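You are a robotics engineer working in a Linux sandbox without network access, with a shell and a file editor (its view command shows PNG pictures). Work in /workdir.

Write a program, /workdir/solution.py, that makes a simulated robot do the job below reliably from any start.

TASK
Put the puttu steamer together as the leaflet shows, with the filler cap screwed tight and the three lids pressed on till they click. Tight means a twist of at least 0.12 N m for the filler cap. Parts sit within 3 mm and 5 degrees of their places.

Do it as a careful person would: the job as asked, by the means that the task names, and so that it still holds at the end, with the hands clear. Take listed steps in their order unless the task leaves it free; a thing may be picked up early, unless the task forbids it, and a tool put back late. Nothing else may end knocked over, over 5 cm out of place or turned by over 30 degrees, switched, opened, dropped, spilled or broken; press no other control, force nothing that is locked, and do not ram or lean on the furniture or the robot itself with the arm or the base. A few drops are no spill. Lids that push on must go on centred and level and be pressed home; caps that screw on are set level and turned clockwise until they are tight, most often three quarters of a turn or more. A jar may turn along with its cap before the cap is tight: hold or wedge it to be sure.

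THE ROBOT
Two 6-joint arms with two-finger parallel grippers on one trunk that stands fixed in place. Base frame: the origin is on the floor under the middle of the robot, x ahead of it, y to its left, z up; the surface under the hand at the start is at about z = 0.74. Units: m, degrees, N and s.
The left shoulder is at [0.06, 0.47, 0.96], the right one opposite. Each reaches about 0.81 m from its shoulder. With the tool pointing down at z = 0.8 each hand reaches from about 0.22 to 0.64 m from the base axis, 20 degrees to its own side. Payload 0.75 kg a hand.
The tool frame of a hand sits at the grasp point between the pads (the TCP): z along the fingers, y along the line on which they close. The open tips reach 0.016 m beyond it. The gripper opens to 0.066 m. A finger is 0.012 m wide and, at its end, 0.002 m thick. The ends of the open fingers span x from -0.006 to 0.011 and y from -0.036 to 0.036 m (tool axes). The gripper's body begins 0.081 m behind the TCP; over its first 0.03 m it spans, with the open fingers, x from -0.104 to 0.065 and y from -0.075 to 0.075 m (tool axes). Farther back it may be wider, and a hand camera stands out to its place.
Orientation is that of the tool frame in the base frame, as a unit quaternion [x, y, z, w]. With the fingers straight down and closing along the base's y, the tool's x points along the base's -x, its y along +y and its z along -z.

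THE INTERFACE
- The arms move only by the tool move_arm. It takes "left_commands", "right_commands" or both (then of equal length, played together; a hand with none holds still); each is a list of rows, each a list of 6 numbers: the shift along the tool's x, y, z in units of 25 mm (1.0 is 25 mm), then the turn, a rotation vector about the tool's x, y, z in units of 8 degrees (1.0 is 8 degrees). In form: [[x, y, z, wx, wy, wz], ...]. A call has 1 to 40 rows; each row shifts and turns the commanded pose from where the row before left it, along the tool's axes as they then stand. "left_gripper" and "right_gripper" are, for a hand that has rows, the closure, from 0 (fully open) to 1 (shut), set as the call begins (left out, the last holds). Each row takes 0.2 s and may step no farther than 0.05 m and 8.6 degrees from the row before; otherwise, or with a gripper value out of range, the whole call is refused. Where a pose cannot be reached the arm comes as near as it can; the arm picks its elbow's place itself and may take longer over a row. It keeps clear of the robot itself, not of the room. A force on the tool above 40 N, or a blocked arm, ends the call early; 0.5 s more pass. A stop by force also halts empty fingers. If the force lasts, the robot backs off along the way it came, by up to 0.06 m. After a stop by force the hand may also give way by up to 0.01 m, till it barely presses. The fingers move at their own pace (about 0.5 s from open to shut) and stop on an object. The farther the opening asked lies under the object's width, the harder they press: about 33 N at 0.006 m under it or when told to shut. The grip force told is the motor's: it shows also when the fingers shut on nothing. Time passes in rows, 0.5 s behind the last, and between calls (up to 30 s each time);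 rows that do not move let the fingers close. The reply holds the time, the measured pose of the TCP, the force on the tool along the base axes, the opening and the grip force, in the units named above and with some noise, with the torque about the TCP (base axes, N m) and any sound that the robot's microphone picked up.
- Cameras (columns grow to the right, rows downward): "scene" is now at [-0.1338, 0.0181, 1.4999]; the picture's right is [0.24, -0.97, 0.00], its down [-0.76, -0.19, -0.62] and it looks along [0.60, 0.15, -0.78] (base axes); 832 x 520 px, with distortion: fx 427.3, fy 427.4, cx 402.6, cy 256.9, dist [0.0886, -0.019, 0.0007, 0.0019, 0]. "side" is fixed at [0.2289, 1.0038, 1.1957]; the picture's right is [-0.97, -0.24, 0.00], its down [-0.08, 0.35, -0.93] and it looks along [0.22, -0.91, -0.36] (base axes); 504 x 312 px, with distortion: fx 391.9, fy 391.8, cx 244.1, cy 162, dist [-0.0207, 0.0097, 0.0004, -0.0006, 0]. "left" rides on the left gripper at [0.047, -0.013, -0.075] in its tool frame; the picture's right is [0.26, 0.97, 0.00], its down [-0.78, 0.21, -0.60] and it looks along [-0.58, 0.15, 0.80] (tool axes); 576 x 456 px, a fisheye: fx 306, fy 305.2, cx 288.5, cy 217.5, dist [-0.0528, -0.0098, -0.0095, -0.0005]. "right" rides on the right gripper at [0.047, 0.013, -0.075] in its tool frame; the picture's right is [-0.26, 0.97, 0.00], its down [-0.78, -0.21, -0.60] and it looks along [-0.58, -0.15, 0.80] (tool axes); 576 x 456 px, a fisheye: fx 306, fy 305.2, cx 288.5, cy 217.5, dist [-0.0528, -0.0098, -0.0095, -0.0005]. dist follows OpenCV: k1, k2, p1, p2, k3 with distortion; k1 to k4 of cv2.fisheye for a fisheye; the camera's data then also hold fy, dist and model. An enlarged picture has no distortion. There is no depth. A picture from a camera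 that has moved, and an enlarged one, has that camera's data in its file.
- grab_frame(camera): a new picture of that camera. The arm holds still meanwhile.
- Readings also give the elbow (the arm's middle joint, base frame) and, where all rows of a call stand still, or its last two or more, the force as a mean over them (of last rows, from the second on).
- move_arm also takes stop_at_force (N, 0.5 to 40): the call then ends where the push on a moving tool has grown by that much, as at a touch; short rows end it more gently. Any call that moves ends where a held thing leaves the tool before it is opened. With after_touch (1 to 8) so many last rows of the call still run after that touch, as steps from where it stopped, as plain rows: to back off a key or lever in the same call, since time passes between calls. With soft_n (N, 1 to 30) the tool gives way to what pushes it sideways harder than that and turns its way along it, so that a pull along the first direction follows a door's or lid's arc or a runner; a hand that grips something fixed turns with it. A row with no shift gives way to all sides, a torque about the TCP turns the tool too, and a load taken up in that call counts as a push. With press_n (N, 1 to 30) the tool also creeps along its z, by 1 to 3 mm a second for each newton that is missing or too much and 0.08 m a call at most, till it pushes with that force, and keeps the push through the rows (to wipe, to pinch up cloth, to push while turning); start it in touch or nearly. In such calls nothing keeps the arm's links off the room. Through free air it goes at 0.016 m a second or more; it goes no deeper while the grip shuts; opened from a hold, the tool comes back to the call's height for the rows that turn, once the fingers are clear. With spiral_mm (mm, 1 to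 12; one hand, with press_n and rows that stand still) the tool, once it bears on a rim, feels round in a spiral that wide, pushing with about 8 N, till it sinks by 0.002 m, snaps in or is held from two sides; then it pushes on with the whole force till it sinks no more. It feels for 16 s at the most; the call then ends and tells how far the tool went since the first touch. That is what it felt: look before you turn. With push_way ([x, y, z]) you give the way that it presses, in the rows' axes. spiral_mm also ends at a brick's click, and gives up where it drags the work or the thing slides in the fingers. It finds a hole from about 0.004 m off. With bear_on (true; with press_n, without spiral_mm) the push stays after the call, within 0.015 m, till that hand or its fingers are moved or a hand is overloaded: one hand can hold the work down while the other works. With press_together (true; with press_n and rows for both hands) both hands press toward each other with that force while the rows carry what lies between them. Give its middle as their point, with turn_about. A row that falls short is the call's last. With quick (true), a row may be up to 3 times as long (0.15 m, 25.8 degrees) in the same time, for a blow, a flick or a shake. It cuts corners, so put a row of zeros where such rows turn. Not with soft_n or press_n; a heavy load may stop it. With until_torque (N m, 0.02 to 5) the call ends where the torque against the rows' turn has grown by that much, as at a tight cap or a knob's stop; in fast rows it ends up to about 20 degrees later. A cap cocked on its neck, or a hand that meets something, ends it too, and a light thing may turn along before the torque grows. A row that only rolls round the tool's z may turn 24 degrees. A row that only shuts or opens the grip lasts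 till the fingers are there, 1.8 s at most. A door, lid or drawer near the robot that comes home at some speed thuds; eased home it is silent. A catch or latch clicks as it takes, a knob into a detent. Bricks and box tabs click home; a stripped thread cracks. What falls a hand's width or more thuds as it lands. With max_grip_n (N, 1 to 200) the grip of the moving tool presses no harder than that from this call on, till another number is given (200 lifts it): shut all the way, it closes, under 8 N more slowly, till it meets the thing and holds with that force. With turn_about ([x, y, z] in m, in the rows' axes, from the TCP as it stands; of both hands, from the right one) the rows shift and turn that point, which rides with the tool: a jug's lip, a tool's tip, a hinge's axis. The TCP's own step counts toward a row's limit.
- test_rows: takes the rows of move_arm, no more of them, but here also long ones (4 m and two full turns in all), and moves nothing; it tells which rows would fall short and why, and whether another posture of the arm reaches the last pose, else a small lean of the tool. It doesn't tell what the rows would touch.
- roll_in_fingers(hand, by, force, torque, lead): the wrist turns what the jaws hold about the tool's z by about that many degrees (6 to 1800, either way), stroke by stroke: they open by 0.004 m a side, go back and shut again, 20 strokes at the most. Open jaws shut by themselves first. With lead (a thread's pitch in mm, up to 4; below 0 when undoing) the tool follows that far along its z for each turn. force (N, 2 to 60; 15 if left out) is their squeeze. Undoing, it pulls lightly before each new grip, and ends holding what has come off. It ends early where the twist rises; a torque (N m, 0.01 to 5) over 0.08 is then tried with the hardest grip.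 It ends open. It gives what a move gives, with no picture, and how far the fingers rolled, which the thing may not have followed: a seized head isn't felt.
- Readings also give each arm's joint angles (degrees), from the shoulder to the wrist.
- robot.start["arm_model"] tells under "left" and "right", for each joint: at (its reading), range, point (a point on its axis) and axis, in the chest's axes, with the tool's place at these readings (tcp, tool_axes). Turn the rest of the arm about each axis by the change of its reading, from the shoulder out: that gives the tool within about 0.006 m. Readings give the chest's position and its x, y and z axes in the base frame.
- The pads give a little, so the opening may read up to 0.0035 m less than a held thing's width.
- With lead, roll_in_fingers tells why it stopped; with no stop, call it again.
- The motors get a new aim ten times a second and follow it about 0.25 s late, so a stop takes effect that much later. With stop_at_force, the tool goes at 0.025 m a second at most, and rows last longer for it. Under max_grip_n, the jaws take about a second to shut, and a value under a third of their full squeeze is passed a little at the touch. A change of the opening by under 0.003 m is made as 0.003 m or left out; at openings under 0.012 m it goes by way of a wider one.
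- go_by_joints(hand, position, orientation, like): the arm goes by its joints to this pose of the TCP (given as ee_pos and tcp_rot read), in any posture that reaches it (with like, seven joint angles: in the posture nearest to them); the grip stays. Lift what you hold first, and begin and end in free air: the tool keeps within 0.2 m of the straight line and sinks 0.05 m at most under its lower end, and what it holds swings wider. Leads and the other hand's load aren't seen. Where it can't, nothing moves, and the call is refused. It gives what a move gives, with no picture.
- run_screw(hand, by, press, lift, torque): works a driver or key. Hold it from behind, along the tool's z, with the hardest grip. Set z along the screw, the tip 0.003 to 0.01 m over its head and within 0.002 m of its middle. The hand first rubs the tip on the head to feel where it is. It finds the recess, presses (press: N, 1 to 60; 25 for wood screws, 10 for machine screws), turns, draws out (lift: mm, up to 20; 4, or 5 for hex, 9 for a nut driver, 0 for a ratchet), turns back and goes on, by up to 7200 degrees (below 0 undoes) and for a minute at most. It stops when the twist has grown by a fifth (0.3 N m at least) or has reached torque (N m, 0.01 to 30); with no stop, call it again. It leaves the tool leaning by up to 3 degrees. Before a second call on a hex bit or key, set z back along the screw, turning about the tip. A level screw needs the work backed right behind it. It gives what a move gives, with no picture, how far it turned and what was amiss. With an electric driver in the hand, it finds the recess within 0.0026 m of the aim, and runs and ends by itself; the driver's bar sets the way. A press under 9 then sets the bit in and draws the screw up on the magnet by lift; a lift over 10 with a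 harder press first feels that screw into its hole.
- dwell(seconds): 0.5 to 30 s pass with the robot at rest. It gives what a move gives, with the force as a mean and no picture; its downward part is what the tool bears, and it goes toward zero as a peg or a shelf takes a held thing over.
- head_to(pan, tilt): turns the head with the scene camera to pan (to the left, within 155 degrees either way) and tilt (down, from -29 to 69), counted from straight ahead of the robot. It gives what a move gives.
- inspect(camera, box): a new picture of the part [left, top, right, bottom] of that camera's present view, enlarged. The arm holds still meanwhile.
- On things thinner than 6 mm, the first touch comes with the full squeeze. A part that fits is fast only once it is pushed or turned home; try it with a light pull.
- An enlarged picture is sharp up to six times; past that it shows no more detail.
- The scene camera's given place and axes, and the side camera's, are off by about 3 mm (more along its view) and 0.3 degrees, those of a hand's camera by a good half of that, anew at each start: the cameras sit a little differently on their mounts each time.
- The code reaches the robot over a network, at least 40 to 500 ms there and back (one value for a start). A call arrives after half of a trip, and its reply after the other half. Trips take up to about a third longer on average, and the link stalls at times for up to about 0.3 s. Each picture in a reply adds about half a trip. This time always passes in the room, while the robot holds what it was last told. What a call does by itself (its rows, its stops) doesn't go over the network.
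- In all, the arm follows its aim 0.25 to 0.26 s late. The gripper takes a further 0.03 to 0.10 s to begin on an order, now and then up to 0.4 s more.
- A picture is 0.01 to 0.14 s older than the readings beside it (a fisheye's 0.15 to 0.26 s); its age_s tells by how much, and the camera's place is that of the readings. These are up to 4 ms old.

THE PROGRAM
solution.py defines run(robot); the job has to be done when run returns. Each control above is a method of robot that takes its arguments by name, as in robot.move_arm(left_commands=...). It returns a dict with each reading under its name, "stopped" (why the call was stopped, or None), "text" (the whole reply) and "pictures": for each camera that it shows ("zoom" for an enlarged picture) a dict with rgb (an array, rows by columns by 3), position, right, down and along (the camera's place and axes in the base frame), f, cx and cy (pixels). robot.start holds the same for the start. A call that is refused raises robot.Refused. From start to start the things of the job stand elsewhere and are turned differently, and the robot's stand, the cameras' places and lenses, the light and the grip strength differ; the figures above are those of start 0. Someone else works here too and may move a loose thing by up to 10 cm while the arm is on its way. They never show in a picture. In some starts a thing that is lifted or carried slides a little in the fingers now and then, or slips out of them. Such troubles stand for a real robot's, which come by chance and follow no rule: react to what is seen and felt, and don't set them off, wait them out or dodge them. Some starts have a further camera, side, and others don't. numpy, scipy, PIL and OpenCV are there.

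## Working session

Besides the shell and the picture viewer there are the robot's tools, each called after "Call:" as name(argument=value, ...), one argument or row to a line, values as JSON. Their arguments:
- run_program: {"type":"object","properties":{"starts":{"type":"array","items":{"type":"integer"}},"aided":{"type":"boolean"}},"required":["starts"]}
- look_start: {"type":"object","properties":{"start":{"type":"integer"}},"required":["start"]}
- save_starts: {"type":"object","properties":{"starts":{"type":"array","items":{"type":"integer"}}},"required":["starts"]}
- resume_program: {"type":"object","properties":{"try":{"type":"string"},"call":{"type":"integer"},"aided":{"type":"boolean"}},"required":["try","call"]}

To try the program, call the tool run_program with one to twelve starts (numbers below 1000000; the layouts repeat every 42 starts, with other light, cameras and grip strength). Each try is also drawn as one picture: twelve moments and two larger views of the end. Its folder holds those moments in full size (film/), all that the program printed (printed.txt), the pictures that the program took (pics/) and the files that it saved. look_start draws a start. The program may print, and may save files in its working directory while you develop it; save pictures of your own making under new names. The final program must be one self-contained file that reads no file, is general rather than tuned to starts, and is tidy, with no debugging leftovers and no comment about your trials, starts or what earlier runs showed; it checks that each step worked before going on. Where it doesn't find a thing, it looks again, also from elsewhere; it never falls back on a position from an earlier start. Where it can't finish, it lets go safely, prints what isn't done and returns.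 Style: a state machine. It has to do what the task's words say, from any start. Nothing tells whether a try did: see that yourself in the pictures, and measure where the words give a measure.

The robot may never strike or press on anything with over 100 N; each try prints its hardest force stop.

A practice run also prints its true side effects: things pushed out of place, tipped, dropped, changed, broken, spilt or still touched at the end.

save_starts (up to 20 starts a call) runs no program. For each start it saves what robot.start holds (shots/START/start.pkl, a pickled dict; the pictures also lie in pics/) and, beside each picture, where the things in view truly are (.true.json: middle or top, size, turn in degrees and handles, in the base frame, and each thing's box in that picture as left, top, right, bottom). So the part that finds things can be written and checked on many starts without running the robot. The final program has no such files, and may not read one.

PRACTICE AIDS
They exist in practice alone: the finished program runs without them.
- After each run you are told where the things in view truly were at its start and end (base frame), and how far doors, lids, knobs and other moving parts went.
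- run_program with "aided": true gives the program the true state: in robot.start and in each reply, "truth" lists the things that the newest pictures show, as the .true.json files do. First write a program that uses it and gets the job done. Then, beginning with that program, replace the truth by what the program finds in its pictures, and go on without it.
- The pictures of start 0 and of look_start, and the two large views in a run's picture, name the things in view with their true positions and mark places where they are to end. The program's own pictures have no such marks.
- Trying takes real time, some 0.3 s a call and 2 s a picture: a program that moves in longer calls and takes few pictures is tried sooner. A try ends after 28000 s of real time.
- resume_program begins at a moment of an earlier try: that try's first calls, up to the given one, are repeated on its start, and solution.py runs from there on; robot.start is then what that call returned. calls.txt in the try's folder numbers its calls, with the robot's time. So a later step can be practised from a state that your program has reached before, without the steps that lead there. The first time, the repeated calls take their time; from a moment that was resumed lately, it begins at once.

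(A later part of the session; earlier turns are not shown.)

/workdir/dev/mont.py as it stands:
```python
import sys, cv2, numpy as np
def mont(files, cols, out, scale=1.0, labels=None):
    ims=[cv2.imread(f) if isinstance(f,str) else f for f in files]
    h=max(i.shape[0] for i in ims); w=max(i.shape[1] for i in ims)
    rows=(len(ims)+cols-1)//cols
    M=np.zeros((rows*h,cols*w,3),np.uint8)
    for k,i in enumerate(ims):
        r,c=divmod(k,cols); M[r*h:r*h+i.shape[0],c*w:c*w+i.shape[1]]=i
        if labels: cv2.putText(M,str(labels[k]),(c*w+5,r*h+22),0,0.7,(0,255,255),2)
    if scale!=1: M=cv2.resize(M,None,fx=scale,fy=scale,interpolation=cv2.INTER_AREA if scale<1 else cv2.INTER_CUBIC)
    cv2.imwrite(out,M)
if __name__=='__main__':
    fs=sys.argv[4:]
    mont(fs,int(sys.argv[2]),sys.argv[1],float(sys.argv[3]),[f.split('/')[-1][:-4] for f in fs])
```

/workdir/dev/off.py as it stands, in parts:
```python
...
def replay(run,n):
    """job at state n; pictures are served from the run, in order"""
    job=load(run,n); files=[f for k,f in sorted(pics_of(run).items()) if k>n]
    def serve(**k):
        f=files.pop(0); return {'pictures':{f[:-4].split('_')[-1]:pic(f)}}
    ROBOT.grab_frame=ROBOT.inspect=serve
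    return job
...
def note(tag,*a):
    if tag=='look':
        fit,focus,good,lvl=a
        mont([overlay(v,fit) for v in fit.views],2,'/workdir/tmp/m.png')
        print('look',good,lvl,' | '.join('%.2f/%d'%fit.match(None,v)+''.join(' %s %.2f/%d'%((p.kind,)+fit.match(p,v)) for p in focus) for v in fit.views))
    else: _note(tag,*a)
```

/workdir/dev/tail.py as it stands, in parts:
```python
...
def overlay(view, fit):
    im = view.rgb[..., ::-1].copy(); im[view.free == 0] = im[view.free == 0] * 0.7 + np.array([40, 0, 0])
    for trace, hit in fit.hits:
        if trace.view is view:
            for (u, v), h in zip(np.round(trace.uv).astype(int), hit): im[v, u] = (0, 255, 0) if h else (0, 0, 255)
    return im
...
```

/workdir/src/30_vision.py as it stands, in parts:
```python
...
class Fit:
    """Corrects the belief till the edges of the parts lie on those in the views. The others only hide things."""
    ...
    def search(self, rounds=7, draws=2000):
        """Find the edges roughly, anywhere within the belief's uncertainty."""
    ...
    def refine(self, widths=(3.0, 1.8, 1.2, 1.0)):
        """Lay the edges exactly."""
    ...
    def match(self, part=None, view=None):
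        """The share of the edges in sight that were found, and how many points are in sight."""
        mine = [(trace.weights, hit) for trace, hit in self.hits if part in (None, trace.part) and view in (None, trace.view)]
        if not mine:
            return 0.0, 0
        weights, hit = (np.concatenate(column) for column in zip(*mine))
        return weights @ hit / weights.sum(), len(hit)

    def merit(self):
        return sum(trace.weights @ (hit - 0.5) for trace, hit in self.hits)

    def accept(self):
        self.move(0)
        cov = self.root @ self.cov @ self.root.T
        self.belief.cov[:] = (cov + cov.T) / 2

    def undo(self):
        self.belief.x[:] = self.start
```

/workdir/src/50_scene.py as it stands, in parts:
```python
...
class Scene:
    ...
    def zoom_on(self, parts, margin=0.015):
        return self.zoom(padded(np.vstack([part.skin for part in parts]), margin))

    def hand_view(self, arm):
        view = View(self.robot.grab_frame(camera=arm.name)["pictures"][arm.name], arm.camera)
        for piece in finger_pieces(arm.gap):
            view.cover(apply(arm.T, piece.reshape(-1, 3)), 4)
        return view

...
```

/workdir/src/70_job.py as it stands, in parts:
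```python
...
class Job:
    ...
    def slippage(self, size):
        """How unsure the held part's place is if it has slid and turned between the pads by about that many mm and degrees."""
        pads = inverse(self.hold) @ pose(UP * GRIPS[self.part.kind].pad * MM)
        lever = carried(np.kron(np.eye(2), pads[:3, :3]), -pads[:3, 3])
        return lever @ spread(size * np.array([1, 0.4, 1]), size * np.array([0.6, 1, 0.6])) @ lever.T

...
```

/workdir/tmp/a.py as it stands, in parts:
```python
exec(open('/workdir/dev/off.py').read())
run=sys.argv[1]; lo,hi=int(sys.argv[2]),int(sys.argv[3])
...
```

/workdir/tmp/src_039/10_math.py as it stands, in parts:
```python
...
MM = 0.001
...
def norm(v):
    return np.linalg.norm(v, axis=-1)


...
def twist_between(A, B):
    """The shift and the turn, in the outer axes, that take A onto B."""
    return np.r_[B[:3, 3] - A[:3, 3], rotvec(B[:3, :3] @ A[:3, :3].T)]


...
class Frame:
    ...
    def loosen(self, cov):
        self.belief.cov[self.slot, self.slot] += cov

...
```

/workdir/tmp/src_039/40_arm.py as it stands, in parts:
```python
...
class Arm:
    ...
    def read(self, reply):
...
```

View /workdir/tmp/m.png

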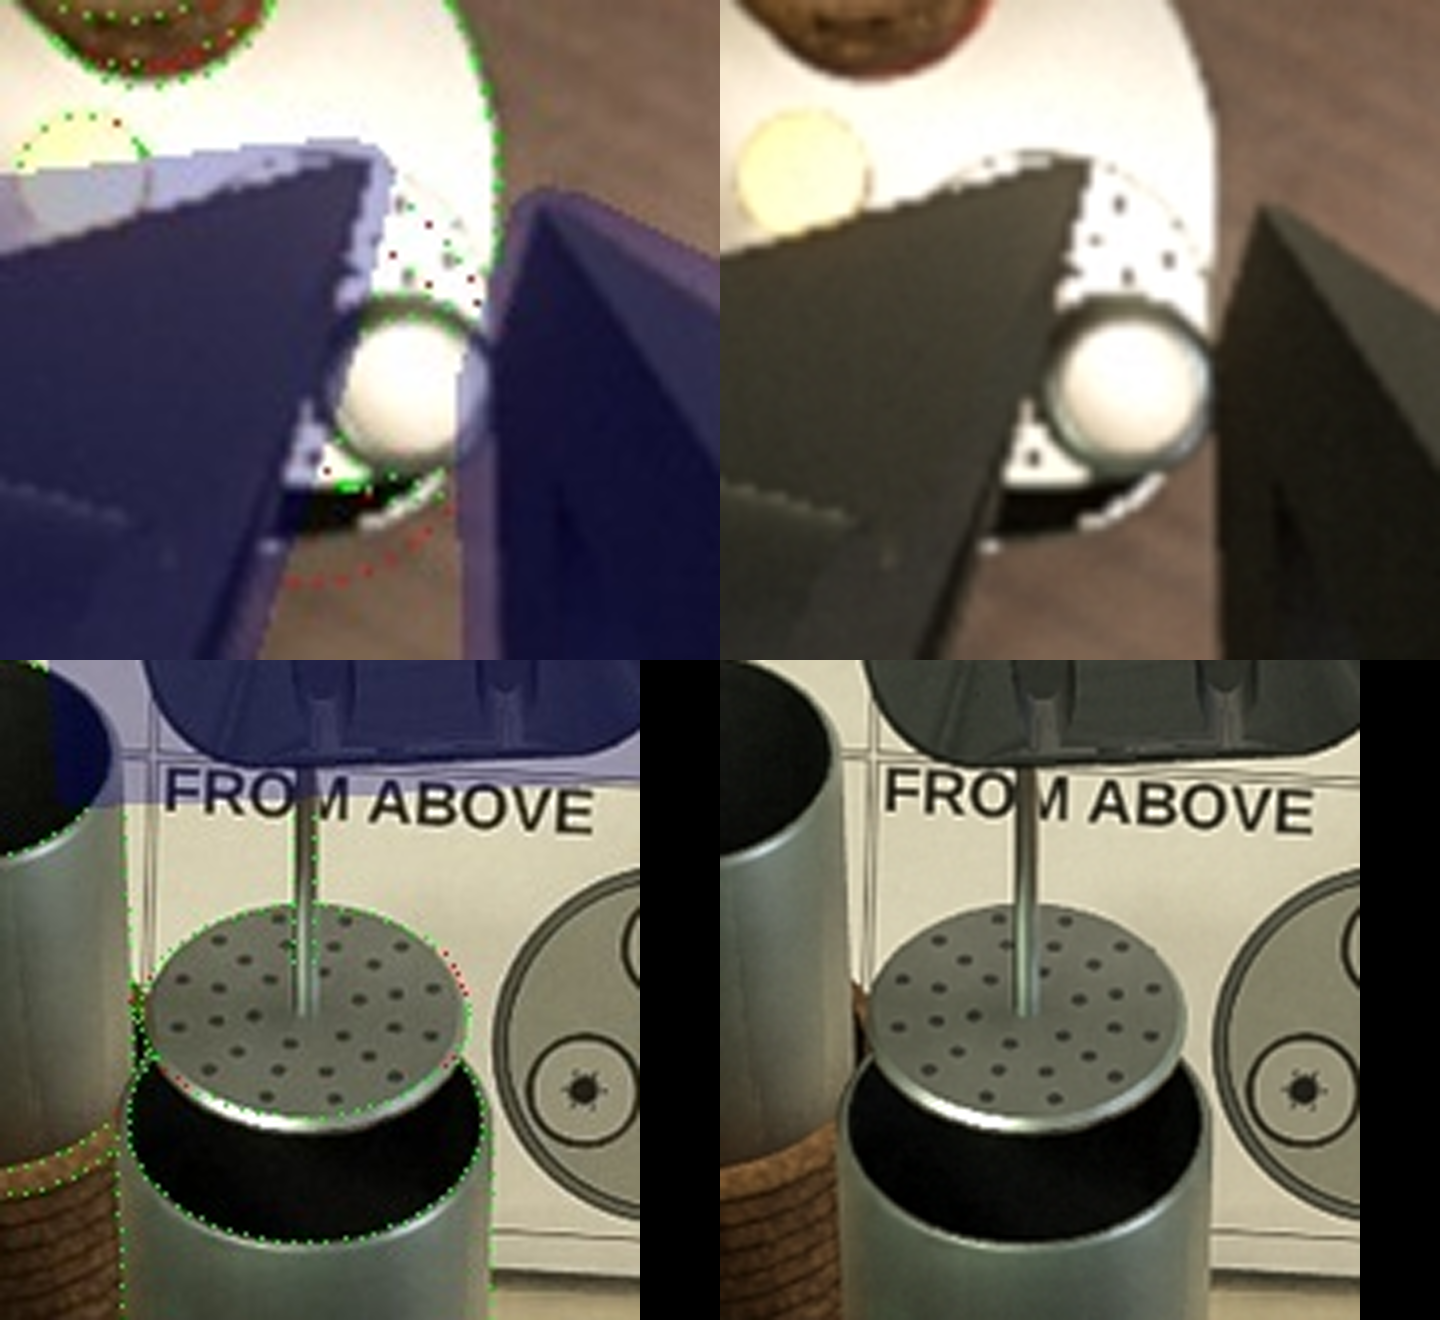

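```bash
cd /workdir; cat src/30_vision.py
```

```text
# ---------------------------------------------------------------- pictures, and fitting the parts' edges to them

def camera_pose(pic):
    axes = Rotation.from_matrix(np.column_stack([pic["right"], pic["down"], pic["along"]]))
    return pose(pic["position"], axes.as_matrix())


class View:
    """A picture and the frame of its camera. free marks the pixels that may show parts."""

    def __init__(self, pic, camera):
        self.rgb, self.camera = pic["rgb"], camera
        self.size = np.array(self.rgb.shape[1::-1])
        self.f = np.array([pic["f"], pic.get("fy", pic["f"])])
        self.centre = np.array([pic["cx"], pic["cy"]])
        self.dist, self.fisheye = pic.get("dist"), pic.get("model") == "fisheye"
        self.free = np.zeros(self.rgb.shape[:2], np.uint8)
        self.free[3:-3, 3:-3] = 1
        if self.fisheye:
            rows, cols = np.indices(self.free.shape)
            self.free[np.hypot(cols - self.centre[0], rows - self.centre[1]) > 0.96 * self.f[0]] = 0
        self.image = np.sqrt(self.rgb.astype(np.float32) + 12) * 24
        self.smooth = cv2.GaussianBlur(self.image, (0, 0), 0.7)
        self.maps = {}

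    def project(self, points):
        c = apply(inverse(self.camera.T), points)
        if self.fisheye:
            r = norm(c[..., :2]) + 1e-12
            angle = np.minimum(np.arctan2(r, c[..., 2]), 1.3)
            xy = c[..., :2] * (angle * np.polyval(np.r_[self.dist[::-1], 1], angle ** 2) / r)[..., None]
        else:
            xy = c[..., :2] / np.maximum(c[..., 2:], 1e-3)
            if self.dist is not None:
                k1, k2, p1, p2, k3 = self.dist
                x, y = np.clip(xy[..., 0], -1.8, 1.8), np.clip(xy[..., 1], -1.8, 1.8)
                r2 = x * x + y * y
                gain = 1 + r2 * (k1 + r2 * (k2 + r2 * k3))
                xy = np.stack([x * gain + 2 * p1 * x * y + p2 * (r2 + 2 * x * x),
                               y * gain + 2 * p2 * x * y + p1 * (r2 + 2 * y * y)], -1)
        return xy * self.f + self.centre

    def shows(self, uv):
        at = np.clip(np.round(uv).astype(int), 0, self.size - 1)
        return self.free[at[..., 1], at[..., 0]] > 0

    def cover(self, points, margin):
        """Rule out the part of the picture that a convex body with these corners takes up."""
        hull = cv2.convexHull(np.clip(self.project(points), -9999, 9999).astype(np.int32))
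        cv2.fillConvexPoly(self.free, hull, 0)
        cv2.polylines(self.free, [hull], True, 0, 2 * margin)

    def edge_maps(self, blur):
        """For each of eight directions, how surely (0 to 255) an edge across it lies near each pixel."""
        if blur not in self.maps:
            if 0 not in self.maps:
                soft = cv2.GaussianBlur(self.image, (0, 0), 1.0)
                dx, dy = cv2.Sobel(soft, -1, 1, 0) / 8, cv2.Sobel(soft, -1, 0, 1) / 8
                xx, yy, xy = (dx * dx).sum(2), (dy * dy).sum(2), (dx * dy).sum(2)
                way, strength = 0.5 * np.arctan2(2 * xy, xx - yy), np.hypot(xx - yy, 2 * xy)
                sure = strength / (strength + 20 + 12 * np.median(strength))
                self.maps[0] = [np.rint(255 * sure * np.cos(way - k * np.pi / 8) ** 12).astype(np.uint8) for k in range(8)]
            disc = cv2.getStructuringElement(cv2.MORPH_ELLIPSE, (2 * (blur // 2) + 1,) * 2)
            maps = np.array([cv2.GaussianBlur(cv2.dilate(m, disc), (0, 0), 0.5 * blur) for m in self.maps[0]])
            maps[:, self.free == 0] = 51
            self.maps[blur] = maps
        return self.maps[blur]

    def edges_across(self, uv, normal, reach):
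        """The edges on a line across each point: offsets in pixels, and how sure each is (0 where there is none)."""
        steps = np.arange(-reach - 1.5, reach + 1.6, 0.5)
        line = steps[None, :, None] * normal[:, None]
        along = normal[:, ::-1] * (1, -1)
        colour = sum(cv2.remap(self.smooth, ((uv + k * along)[:, None] + line).astype(np.float32), None,
                               cv2.INTER_LINEAR, borderMode=cv2.BORDER_REPLICATE) for k in (-1.5, 0, 1.5)) / 3
        slope = norm(colour[:, 4:] - colour[:, :-4])
        before, here, after = slope[:, :-2], slope[:, 1:-1], slope[:, 2:]
        peak = (here >= before) & (here > after)
        offset = steps[3:-3] + 0.25 * peak * (before - after) / np.minimum(before - 2 * here + after, -1e-6)
        return offset, peak * here ** 2 / (here ** 2 + 14 * here + 150)


class Trace:
    """The edge points of a part that a view should show, some pixels apart, and how they move with the part."""

    def __init__(self, view, part, points, ways, weights):
        self.view, self.part, self.weights = view, part, weights
        self.uv = view.project(points)
        slope = np.stack(view.project(points + 1e-5 * np.eye(3)[:, None]) - self.uv, -1) / 1e-5
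        self.normal = unit((slope @ ways[..., None])[..., 0])[:, ::-1] * (1, -1)
        self.motion = np.concatenate([slope, np.cross((points - part.pos)[:, None], slope)], -1)

    def moves(self, twists):
        return (self.motion.reshape(-1, 6).astype(np.float32) @ twists.astype(np.float32)).reshape(len(self.uv), 2, -1)

    def scores(self, twists, blur):
        """How much of it lies on edges after each of the twists (in columns)."""
        moves = self.moves(twists)
        cols, rows = (np.clip(moves[:, k] + self.uv[:, k, None] + 0.5, 0, self.view.size[k] - 1).astype(int) for k in (0, 1))
        way = np.round(np.arctan2(self.normal[:, 1], self.normal[:, 0]) * 8 / np.pi).astype(int) % 8
        return (self.weights / 255).astype(np.float32) @ self.view.edge_maps(blur)[way[:, None], rows, cols]


def traces(view, parts, others, pixels):
    """The traces of the parts in a view, without what they and the others hide."""
    eye, found = view.camera.pos, []
    for index, part in enumerate(parts):
        points, ways, weights = part.outline(eye, pixels / view.f[0])
        found.append((points, ways, weights, np.full(len(points), index)))
    columns = [np.concatenate(column) for column in zip(*found)]
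    keep = view.shows(view.project(columns[0]))
    for part in list(parts) + list(others):
        keep[keep] = ~part.hides(columns[0][keep], eye)
    chosen = [keep & (columns[3] == index) for index in range(len(parts))]
    return [Trace(view, part, *(column[mine] for column in columns[:3]))
            for part, mine in zip(parts, chosen) if mine.sum() >= 4]


class Fit:
    """Corrects the belief till the edges of the parts lie on those in the views. The others only hide things."""

    def __init__(self, views, parts, others=()):
        self.views, self.parts, self.others = views, parts, others
        self.belief = parts[0].belief
        self.start = self.belief.x.copy()
        self.root = np.linalg.cholesky(self.belief.cov + 1e-14 * np.eye(len(self.start)))
        self.u, self.cov = np.zeros(len(self.start)), np.eye(len(self.start))
        self.hits = []

    def traces(self, pixels):
        """Each trace with the twist of its part against its camera per standard deviation."""
        return [(trace, trace.part.slope_against(view.camera) @ self.root)
                for view in self.views for trace in traces(view, self.parts, self.others, pixels)]

    def move(self, step):
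        self.u = self.u + step
        self.belief.x[:] = self.start + self.root @ self.u

    def search(self, rounds=7, draws=2000):
        """Find the edges roughly, anywhere within the belief's uncertainty."""
        random, lines = np.random.default_rng(0), self.traces(9)
        if not lines:
            return self
        sway = sum(slope.T @ np.einsum("pia,pib->ab", trace.motion, trace.motion) @ slope / len(trace.uv)
                   for trace, slope in lines)
        size, ways = np.linalg.eigh(sway)
        ways = ways[:, size > 1.5][:, -14:]
        cov = 1.5 * np.eye(ways.shape[1])
        for _ in range(rounds if ways.size else 0):
            tries = np.linalg.cholesky(cov) @ random.standard_normal((len(cov), draws))
            tries[:, 0] = 0
            score, widest = -0.5 * ((tries + (self.u @ ways)[:, None]) ** 2).sum(0), 0
            for trace, slope in lines:
                twists = slope @ ways @ tries
                swept = np.median(trace.moves(twists[:, :50]).std(2))
                score += trace.scores(twists, int(np.clip(swept / 3.5, 1, 5)))
                widest = max(widest, swept)
            best = tries[:, np.argsort(-score)[:30]]
            self.move(ways @ best[:, 0])
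            cov = 0.02 * (best - best[:, :1]) @ (best - best[:, :1]).T + 0.1 * cov
            if widest < 1.5:
                break
            lines = self.traces(9)
        return self

    def refine(self, widths=(3.0, 1.8, 1.2, 1.0)):
        """Lay the edges exactly."""
        for width in widths:
            lines = [(trace, slope, (trace.normal[..., None] * trace.motion).sum(1))
                     + trace.view.edges_across(trace.uv, trace.normal, np.ceil(3 * width))
                     for trace, slope in self.traces(4)]
            step = np.zeros(len(self.u))
            for _ in range(4):
                matrix, pull, self.hits = np.eye(len(step)), -self.u, []
                for trace, slope, across, offset, sure in lines:
                    miss = offset - (across @ (slope @ step))[:, None]
                    merit = sure * np.exp(-0.5 * (miss / width) ** 2)
                    pick = np.arange(len(merit)), merit.argmax(1)
                    weighted = across.T * trace.weights * merit[pick] / (3 * width ** 2)
                    matrix += slope.T @ (weighted @ across) @ slope
                    pull = pull + slope.T @ (weighted @ offset[pick])
                    self.hits.append((trace, (sure * (abs(miss) < 1.2)).max(1) > 0.2))
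                step = np.linalg.solve(matrix, pull)
            self.cov = np.linalg.inv(matrix)
            self.move(step)
        return self

    def match(self, part=None, view=None):
        """The share of the edges in sight that were found, and how many points are in sight."""
        mine = [(trace.weights, hit) for trace, hit in self.hits if part in (None, trace.part) and view in (None, trace.view)]
        if not mine:
            return 0.0, 0
        weights, hit = (np.concatenate(column) for column in zip(*mine))
        return weights @ hit / weights.sum(), len(hit)

    def merit(self):
        return sum(trace.weights @ (hit - 0.5) for trace, hit in self.hits)

    def accept(self):
        self.move(0)
        cov = self.root @ self.cov @ self.root.T
        self.belief.cov[:] = (cov + cov.T) / 2

    def undo(self):
        self.belief.x[:] = self.start
```

```bash
cd /workdir; grep -n "    def " src/50_scene.py; sed -n '/    def look(/,/    def review/p' src/50_scene.py; cat src/20_parts.py | sed -n 1,75p
```

```text
19:    def __init__(self, robot):
28:    def all(self, kind):
31:    def on_board(self, part):
36:    def aim_head(self):
45:    def zoom(self, points):
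60:    def zoom_on(self, parts, margin=0.015):
63:    def hand_view(self, arm):
71:    def search_from(self, arm, target, bearer):
78:    def stand(self, part, pos, cov=STANDING, yaw=0.0):
81:    def spots(self, view, part, area, blur=2):
99:    def fit_standing(self, view, part, place):
110:    def evidence(fit):
117:    def near(self, part):
120:    def overlaps(self, part):
125:    def confirm(self, part, T, view, least):
149:    def tiles(self):
155:    def find(self, tiles, least=0.8):
178:    def may_lie(self, part, views):
185:    def bed(self, part, view):
192:    def find_lying(self, part, bearer, tiles, tilts, further):
229:    def find_dropped(self, tiles, bearer, further=()):
240:    def pile(self, part):
244:    def lose(self, part):
250:    def look(self, focus, arm=None, head=True, least=0.55, else_at=()):
258:    def pick_pose(self, views, part, bearers, poses):
274:    def explain(self, views, focus, least, unsure=()):
300:    def retrace(self, plate):
306:    def review(self):
    def look(self, focus, arm=None, head=True, least=0.55, else_at=()):
        """Correct the belief from fresh pictures; tells whether the parts in focus were about where they should be,
        or the first of them at one of the other poses given."""
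        views = ([self.hand_view(arm)] if arm else []) + ([self.zoom_on(focus)] if head and focus else [])
        if len(else_at):
            self.pick_pose(views, focus[0], focus[1:], [focus[0].T] + list(else_at))
        return self.explain(views, focus, least)

    def pick_pose(self, views, part, bearers, poses):
        """Put a part at the pose near which it fits the views best; the first is the likeliest."""
        poses, pile, merits = inverse(part.parent.T) @ poses, self.pile(part), []
        if bearers:
            self.explain(views, bearers, 0.55, pile)
        for local in poses:
            part.put(part.parent, part.parent.T @ local, part.slack)
            fit = Fit(views, pile, self.near(part)).search(5, 600).refine((2.0, 1.3, 1.0))
            match, count = fit.match()
            merits.append(match - 1 / np.sqrt(count + 1) + 0.08 * (not merits))
            fit.undo()
            note("pose", part.kind, match, count)
            if merits[-1] > 0.84:
                break
        part.put(part.parent, part.parent.T @ poses[np.argmax(merits)], part.slack)

    def explain(self, views, focus, least, unsure=()):
        """Fit all but the unsure parts to the views, allowing those in focus more and more freedom till they match."""
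        for part in self.parts:
            part.loosen(spread(0.04, 0.01))
        cov, fits = self.belief.cov.copy(), []
        for freedom in (0, 1, 3):
            for part in {bearer for part in focus for bearer in part.stack}:
                part.loosen(freedom ** 2 * part.slack)
            fit = Fit(views, [part for part in self.parts if part not in unsure], unsure).search(8, 2000 * (1 + freedom)).refine()
            each = [fit.match(part, view) for part in focus + [None] for view in views]
            seen = all(match > 0.55 or count < 40 for match, count in map(fit.match, focus)) \
                and all(match > least and count > 15 for match, count in map(fit.match, focus[:1])) and fit.match()[0] > 0.55
            note("look", fit, focus, seen, freedom)
            fit.undo()
            self.belief.cov[:] = cov
            if seen:
                fits.append((fit.merit() - 5 * freedom, fit))
                if all(match > 0.75 - 10 / max(count, 1) for match, count in each) \
                        and all(fit.match(part)[0] > 0.88 for part in focus if isinstance(part.parent, Arm)):
                    break
        if fits:
            fit = max(fits, key=lambda pair: pair[0])[1]
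            fit.accept()
            self.doubted |= {part for part in self.parts if fit.match(part)[0] < 0.3 and fit.match(part)[1] > 60}
        return bool(fits)

    def retrace(self, plate):
        """Find the plate on the pot again, after it has turned or both have been moved."""
        pot, place = plate.parent, self.spots(self.zoom(padded(plate.skin, 0.11)), plate, around(plate.pos, 0.125))[0][1]
        self.stand(pot, pot.pos[:2] + place - plate.pos[:2], yaw=pot.yaw)
        return self.look([plate], else_at=plate.T @ pose(rot=spin(2, np.radians(sorted(range(-180, 180, 10), key=abs)[1:]))))

    def review(self):
# ---------------------------------------------------------------- the parts (mm, from the middle of each foot)

NOZZLES, NOZZLE_TOP, PLATE_TOP = 52 * heading(np.radians([0.0, 120.0, 240.0])), 30.4, 10


def rim(r, z, at=(0, 0, 0), weight=1.0):
    """A circular edge."""
    return ("rim", r, z, z, np.array(at, float), weight)


def brow(r, z, weight=1.0):
    """The far side of a circular edge."""
    return ("brow", r, z, z, np.zeros(3), weight)


def wall(r, low, high, at=(0, 0, 0), weight=1.0):
    """The two sides of a cylinder, as seen from the eye."""
    return ("wall", r, low, high, np.array(at, float), weight)


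def solid(inner, outer, low, high, at=(0, 0, 0)):
    """A hollow cylinder that hides what is behind it and that the hands must not hit."""
    return (at[0], at[1], inner, outer, low, high)


EDGES = {
    "pot": [rim(85, 85), rim(72.6, 84.6)],
    "plate": [rim(86.9, 9.9), wall(9, 12, 35), rim(9, 36.5, weight=0.5)]
    + [edge for at in NOZZLES for edge in
       (rim(4.65, 30.5, at, 2.0), rim(19.5, 30.4, at, 0.6), rim(21.5, 28.4, at, 0.6), rim(21.5, 10.3, at, 0.4))],
    "cap": [rim(12.5, 14), wall(12.9, 1, 13), rim(12.9, 0.5, weight=0.5)],
    "ring": [rim(28, 7), rim(22.3, 6.9), rim(27.9, 0.3, weight=0.6)],
    "tube": [rim(23.4, 150, weight=1.5), wall(25, 48, 148), wall(25, 2, 42, weight=0.5), rim(28.2, 44.7, weight=0.7),
             rim(25, 0, weight=0.4)],
    "sleeve": [rim(26, 49.8, weight=1.5), rim(29.6, 48), wall(29.8, 3, 47), rim(29.8, 2.2, weight=0.6)],
    "sieve": [rim(21, 2.4, weight=1.5), wall(1.3, 10, 105, weight=0.7), wall(5.4, 111, 122), rim(5.3, 110.2),
              brow(5.4, 122.6, 1.5), rim(4.2, 124.3)],
    "lid": [rim(27, 8.6), rim(27.5, 0, weight=0.5), wall(7.9, 18, 24), rim(7.9, 17), rim(7.2, 25.2, weight=0.7)],
}
SOLIDS = {
    "pot": [solid(73, 85, 83, 85), solid(84, 93, 28, 58), solid(72, 84, 10, 72), solid(0, 62, 0, 10)],
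    "plate": [solid(0, 87, 7, 10), solid(0, 9, 10, 36.5), solid(0, 5.7, 36, 44.6)]
    + [solid(0, 21.5, 10, 28.5, at) for at in NOZZLES] + [solid(0, 19.5, 28, 30.4, at) for at in NOZZLES],
    "cap": [solid(0, 12.8, 0, 14)],
    "ring": [solid(22.3, 28, 0, 7)],
    "tube": [solid(23.2, 25, 0, 150), solid(23.2, 28.2, 42.5, 45)],
    "sleeve": [solid(26, 29.8, 0, 49)],
    "sieve": [solid(0, 21, 0, 2.5), solid(0, 1.5, 2, 110), solid(0, 5.4, 110, 124)],
    "lid": [solid(0, 27.4, 0, 8.6), solid(0, 5, 8, 17), solid(0, 7.8, 17, 25)],
}
HEIGHT = {kind: max(body[5] for body in bodies) for kind, bodies in SOLIDS.items()}
RADIUS = {kind: max(body[3] for body in bodies) for kind, bodies in SOLIDS.items()}
SKIN = {kind: np.vstack([(x, y, z) + outer * heading(np.linspace(0, 2 * np.pi, 4 + int(outer / 2), endpoint=False))
                         for x, y, _, outer, low, high in bodies
                         for z in np.linspace(low, high, 2 + int((high - low) / 15))]) * MM
        for kind, bodies in SOLIDS.items()}
COUNT = {"pot": 1, "plate": 1, "cap": 1, "ring": 3, "tube": 3, "sleeve": 3, "sieve": 3, "lid": 3}


class Part(Frame):
    """One part of the steamer."""

    def __init__(self, belief, kind):
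        super().__init__(belief)
        self.kind, self.snagged = kind, False

    def at(self, height):
        """The point on its axis at that height in mm."""
        return apply(self.T, UP * height * MM)

    @property
    def stack(self):
        """Itself and the parts that bear it."""
        return [self] + (self.parent.stack if isinstance(self.parent, Part) else [])
```

```bash
cd /workdir; ls -d runs/*/st | sed 's/_start.*//' | sort | uniq -c | tail -14; cat > tmp/sv.py <<'E'
import glob,re
rows=[]
for f in sorted(glob.glob('/workdir/runs/0[3-4]*/log.txt')):
    L=open(f).read().split('\n')
    for i,l in enumerate(L):
        if "state align [('sieve'" in l:
            j=i+1; look='';seen='';nxt=''
            while j<len(L) and 'state release' not in L[j] and 'state carry' not in L[j] and 'TROUBLE' not in L[j]:
                if ' look ' in L[j]: look=L[j]
                if ' seen ' in L[j]: seen=L[j]
                j+=1
            end=L[j] if j<len(L) else ''
            rows.append((f.split('/')[-2],l.split()[0],look,seen,end))
n=0
for r in rows:
    m=re.findall(r'sieve (\d\.\d+)/(\d+)',r[2].split('low:')[0])
    s=re.findall(r'\[([^\]]*)\]',r[3])
    tw=[float(x) for x in s[1].split()] if len(s)>1 else [0]*6
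    bad='TROUBLE' in r[4] or abs(tw[0])>3 or any(float(a)<0.8 for a,b in m)
    n+=1
    if bad: print(r[0],r[1],m,tw[:5],r[4][12:70])
print(n)
E
python3 tmp/sv.py
```

```text
      1 runs/022
      1 runs/023
      3 runs/024
      4 runs/025
     10 runs/026
     12 runs/027
     12 runs/031
      6 runs/033
      6 runs/034
     12 runs/035
     12 runs/036
     10 runs/039
     10 runs/040
     12 runs/041
031_start104 364 [('0.00', '0'), ('0.97', '121')] [-1.8, -0.69, 152.31] TROUBLE the sieve doesn't go in
031_start104 377 [('0.00', '0'), ('0.93', '121')] [0.64, -0.97, 155.85] TROUBLE the sieve doesn't go in
031_start104 385 [('0.00', '0'), ('0.96', '122')] [0.79, -0.39, 156.31] TROUBLE the sieve doesn't go in
031_start104 395 [('0.00', '0'), ('0.96', '130')] [2.45, -5.32, 18.37] state release [('sieve', 0)] left cpu 121 wall 1976
031_start104 407 [('0.00', '0'), ('0.95', '118')] [0.27, -0.35, 153.7] state release [('sieve', 0)] left cpu 125 wall 2055
031_start104 426 [('0.00', '0'), ('0.97', '117')] [0.16, 0.75, 156.12] state release [('sieve', 1)] left cpu 131 wall 2140
031_start104 447 [('0.00', '0'), ('0.98', '118')] [2.18, -0.86, 156.81] state release [('sieve', 2)] left cpu 141 wall 2222
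031_start74 474 [('0.00', '0'), ('0.98', '119')] [-3.49, 0.84, 153.64] state release [('sieve', 0)] left cpu 159 wall 2202
031_start74 498 [('0.00', '0'), ('0.96', '122')] [-4.73, -0.69, 151.17] state release [('sieve', 1)] left cpu 165 wall 2286
031_start74 524 [('0.00', '0'), ('0.97', '123')] [-2.19, 1.4, 153.69] TROUBLE the sieve doesn't go in
031_start74 540 [('0.00', '0'), ('0.99', '122')] [-1.91, 2.56, 151.83] state release [('sieve', 2)] left cpu 174 wall 2431
031_start75 472 [('0.00', '0'), ('0.99', '117')] [-1.44, 1.52, 152.96] state release [('sieve', 0)] left cpu 197 wall 2365
031_start75 493 [('0.00', '0'), ('0.99', '120')] [-0.35, 0.74, 155.17] state release [('sieve', 1)] left cpu 203 wall 2450
031_start75 516 [('0.74', '8'), ('0.94', '123')] [-2.55, -2.27, 154.13] state release [('sieve', 2)] left cpu 214 wall 2544
031_start76 356 [('0.28', '7'), ('0.98', '116')] [-2.54, -2.69, 152.14] state release [('sieve', 0)] left cpu 150 wall 1930
031_start76 379 [('0.65', '7'), ('0.96', '117')] [-1.99, -1.21, 156.13] state release [('sieve', 1)] left cpu 156 wall 2006
031_start76 400 [('0.25', '4'), ('0.99', '117')] [-0.44, -0.22, 153.55] state release [('sieve', 2)] left cpu 163 wall 2078
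031_start77 323 [('0.00', '0'), ('0.99', '86')] [-0.5, -1.23, 149.05] state release [('sieve', 0)] left cpu 116 wall 1849
031_start77 344 [('0.00', '0'), ('0.96', '83')] [-2.64, -0.8, 152.03] state release [('sieve', 1)] left cpu 122 wall 1946
031_start77 365 [('0.00', '0'), ('0.99', '124')] [-3.31, 2.79, 154.65] state release [('sieve', 2)] left cpu 129 wall 2030
031_start78 407 [('0.00', '0'), ('0.96', '118')] [-4.92, 0.26, 157.61] state release [('sieve', 0)] left cpu 150 wall 2254
031_start78 435 [('0.00', '0'), ('0.98', '121')] [-2.12, 2.85, 156.04] state release [('sieve', 1)] left cpu 161 wall 2346
031_start78 457 [('0.73', '4'), ('0.96', '117')] [2.87, -0.83, 155.28] state release [('sieve', 2)] left cpu 167 wall 2456
031_start79 426 [('0.00', '0'), ('0.99', '95')] [1.76, -2.05, 154.33] state release [('sieve', 0)] left cpu 139 wall 2034
031_start79 446 [('0.00', '0'), ('0.98', '122')] [-1.9, 1.31, 153.17] state release [('sieve', 1)] left cpu 146 wall 2120
031_start79 471 [('0.00', '0'), ('0.99', '122')] [-0.69, 0.87, 155.32] state release [('sieve', 2)] left cpu 153 wall 2206
031_start80 330 [('0.00', '0'), ('0.97', '89')] [-3.47, -0.06, 153.04] state release [('sieve', 0)] left cpu 108 wall 1801
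031_start80 350 [('0.00', '0'), ('0.95', '83')] [-2.19, -1.66, 151.53] state release [('sieve', 1)] left cpu 115 wall 1924
031_start80 370 [('0.00', '0'), ('0.96', '121')] [-1.34, -2.89, 154.56] state release [('sieve', 2)] left cpu 121 wall 2015
031_start81 396 [('0.00', '0'), ('0.96', '117')] [-2.67, 1.44, 150.38] state release [('sieve', 0)] left cpu 136 wall 2130
031_start81 417 [('0.00', '0'), ('0.98', '124')] [-1.8, 3.63, 151.13] state release [('sieve', 1)] left cpu 142 wall 2232
031_start81 442 [('0.00', '0'), ('0.95', '124')] [-2.66, 3.3, 153.25] state release [('sieve', 2)] left cpu 149 wall 2318
031_start86 349 [('0.50', '4'), ('0.98', '108')] [-3.73, 0.21, 147.76] TROUBLE the sieve doesn't go in
031_start86 358 [('0.50', '4'), ('0.95', '127')] [-0.33, 1.03, 154.39] TROUBLE the sieve doesn't go in
031_start86 367 [('0.53', '7'), ('0.95', '137')] [1.62, 0.17, 20.75] state release [('sieve', 0)] left cpu 117 wall 1806
031_start88 398 [('0.40', '5'), ('0.96', '121')] [-2.78, -1.6, 152.3] state release [('sieve', 2)] left cpu 133 wall 1984
031_start90 323 [('0.00', '0'), ('0.98', '71')] [1.76, 4.03, 153.61] state release [('sieve', 0)] left cpu 108 wall 1698
031_start90 343 [('0.00', '0'), ('0.97', '124')] [-0.02, 1.03, 150.53] state release [('sieve', 1)] left cpu 113 wall 1808
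031_start90 367 [('0.00', '0'), ('0.98', '114')] [0.77, 0.75, 155.91] state release [('sieve', 2)] left cpu 119 wall 1892
035_start85 427 [('0.85', '53'), ('0.94', '123')] [-3.18, 0.14, 5.04, -0.04, -0.53] state release [('sieve', 2)] left cpu 100 wall 2024
035_start89 507 [('0.79', '54'), ('0.93', '123')] [-0.03, -1.58, 1.96, 0.63, 0.24] state release [('sieve', 1)] left cpu 108 wall 2101
036_start106 400 [('0.92', '55'), ('0.98', '117')] [5.33, 2.06, 6.26, -0.87, 3.95] state release [('sieve', 0)] left cpu 93 wall 1822
039_start1 183 [('0.67', '53'), ('0.80', '125')] [-1.68, 2.3, 5.9, -1.15, 0.63] TROUBLE the sieve doesn't go in
039_start1 191 [('0.41', '36'), ('0.93', '128')] [2.08, -2.8, -0.03, 1.03, 1.32] state release [('sieve', 0)] left cpu 73 wall 910
039_start49 180 [('0.84', '43'), ('0.98', '108')] [6.08, -5.87, -3.73, 2.49, 1.49] TROUBLE the sieve doesn't go down
039_start49 191 [('0.72', '37'), ('0.96', '108')] [-4.61, 3.45, -3.17, -1.42, -2.75] TROUBLE the sieve sticks
039_start49 201 [('0.73', '44'), ('0.95', '139')] [-4.83, 8.07, -10.04, -2.67, -4.36] state carry [('sieve', 0)] left cpu 41 wall 918
041_start120 442 [('0.76', '74'), ('0.99', '114')] [-0.45, -0.44, 0.02, 0.18, 0.07] state release [('sieve', 0)] left cpu 111 wall 1909
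041_start125 386 [('0.67', '43'), ('0.84', '78')] [-7.17, -1.16, 0.14, 0.32, -2.48] TROUBLE the left arm was stopped: stopped in row 7 (left h
146
```

```bash
cd /workdir; cat > tmp/r125.py <<'E'
exec(open('/workdir/dev/off.py').read())
run,n=sys.argv[1],int(sys.argv[2])
job=replay(run,n); sc=job.scene; part=job.part; arm=job.arm
part.loosen(job.slippage(1.5))
focus=[part,job.seat.holder]
views=[sc.hand_view(arm),sc.zoom_on(focus)]
def rep(tag,fit):
    print(tag,'merit %.1f'%fit.merit(),'u %.1f'%norm(fit.u),' | '.join('%.2f/%d'%fit.match(None,v)+''.join(' %s %.2f/%d'%((p.kind,)+fit.match(p,v)) for p in focus) for v in fit.views), np.round(job.offset/MM,1), np.round(twist_between(job.planned_hold, job.hold) * np.repeat([1000, 57.3], 3),1))
print(np.round(job.offset/MM,1), np.round(twist_between(job.planned_hold, job.hold) * np.repeat([1000, 57.3], 3),1))
f=Fit(views,sc.parts).refine(); rep('refine only',f); mont([overlay(v,f) for v in views],2,'/workdir/tmp/m.png'); f.undo()
f=Fit(views,sc.parts).search(8,2000).refine(); rep('search',f); f.undo()
cov=sc.belief.cov.copy()
f=Fit(views,[p for p in sc.parts if p is not part],[part]).search(8,2000).refine(); rep('without',f); f.accept()
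f=Fit(views,sc.parts).refine(); rep('then refine',f); f.undo()
f=Fit(views,sc.parts).search(8,2000).refine(); rep('then search',f); f.undo()
f=Fit(views,[part],[p for p in sc.parts if p is not part]).search(8,2000).refine(); rep('then search alone',f); f.undo()
E
python3 tmp/r125.py 041_start125 386
```

```text
[ -0.5  -0.6 162.9] [ 0.  0.  0. -0.  0. -0.]
refine only merit 757.7 u 2.2 0.87/550 sieve 0.76/55 tube 0.00/0 | 0.91/1295 sieve 0.38/74 tube 0.93/170 [  0.4  -0.2 162.4] [ 0.4 -0.5  0.9  0.4  0.6  0.2]
search merit 793.7 u 3.1 0.85/543 sieve 0.56/43 tube 0.50/6 | 0.95/1290 sieve 0.86/78 tube 0.96/165 [ -6.3  -0.7 159. ] [-7.  -1.1  0.5  0.3 -2.4  0. ]
without merit 750.1 u 2.1 0.89/493 sieve 0.00/0 tube 0.00/0 | 0.96/1222 sieve 0.00/0 tube 0.93/170 [ -0.3  -0.8 163. ] [ 0.  0.  0. -0. -0. -0.]
then refine merit 754.5 u 1.3 0.87/548 sieve 0.76/55 tube 0.00/0 | 0.91/1296 sieve 0.36/74 tube 0.93/169 [  0.4  -0.2 162.4] [ 0.4 -0.5  0.9  0.4  0.6  0.2]
then search merit 797.9 u 2.5 0.86/543 sieve 0.60/44 tube 0.50/6 | 0.95/1291 sieve 0.86/78 tube 0.96/164 [ -6.4  -0.7 159. ] [-7.1 -1.2  0.4  0.3 -2.4  0.1]
then search alone merit 42.9 u 2.3 0.58/43 sieve 0.58/43 tube 0.00/0 | 0.87/78 sieve 0.87/78 tube 0.00/0 [ -6.3  -0.7 159. ] [-7.1 -1.2  0.5  0.3 -2.4  0. ]
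```

```bash
cd /workdir; python3 - <<'E'
import cv2,numpy as np,sys
sys.path.insert(0,'dev')
from mont import mont
m=cv2.imread('tmp/m.png'); a=m[:456,:576]; b=m[:,832:]
z=lambda im,x0,y0,w,h,s: cv2.resize(im[y0:y0+h,x0:x0+w],None,fx=s,fy=s,interpolation=cv2.INTER_CUBIC)
mont([z(a,210,120,120,110,6),z(b,340,170,160,165,4)],2,'tmp/m2.png')
E
```

```text
(no output)
```

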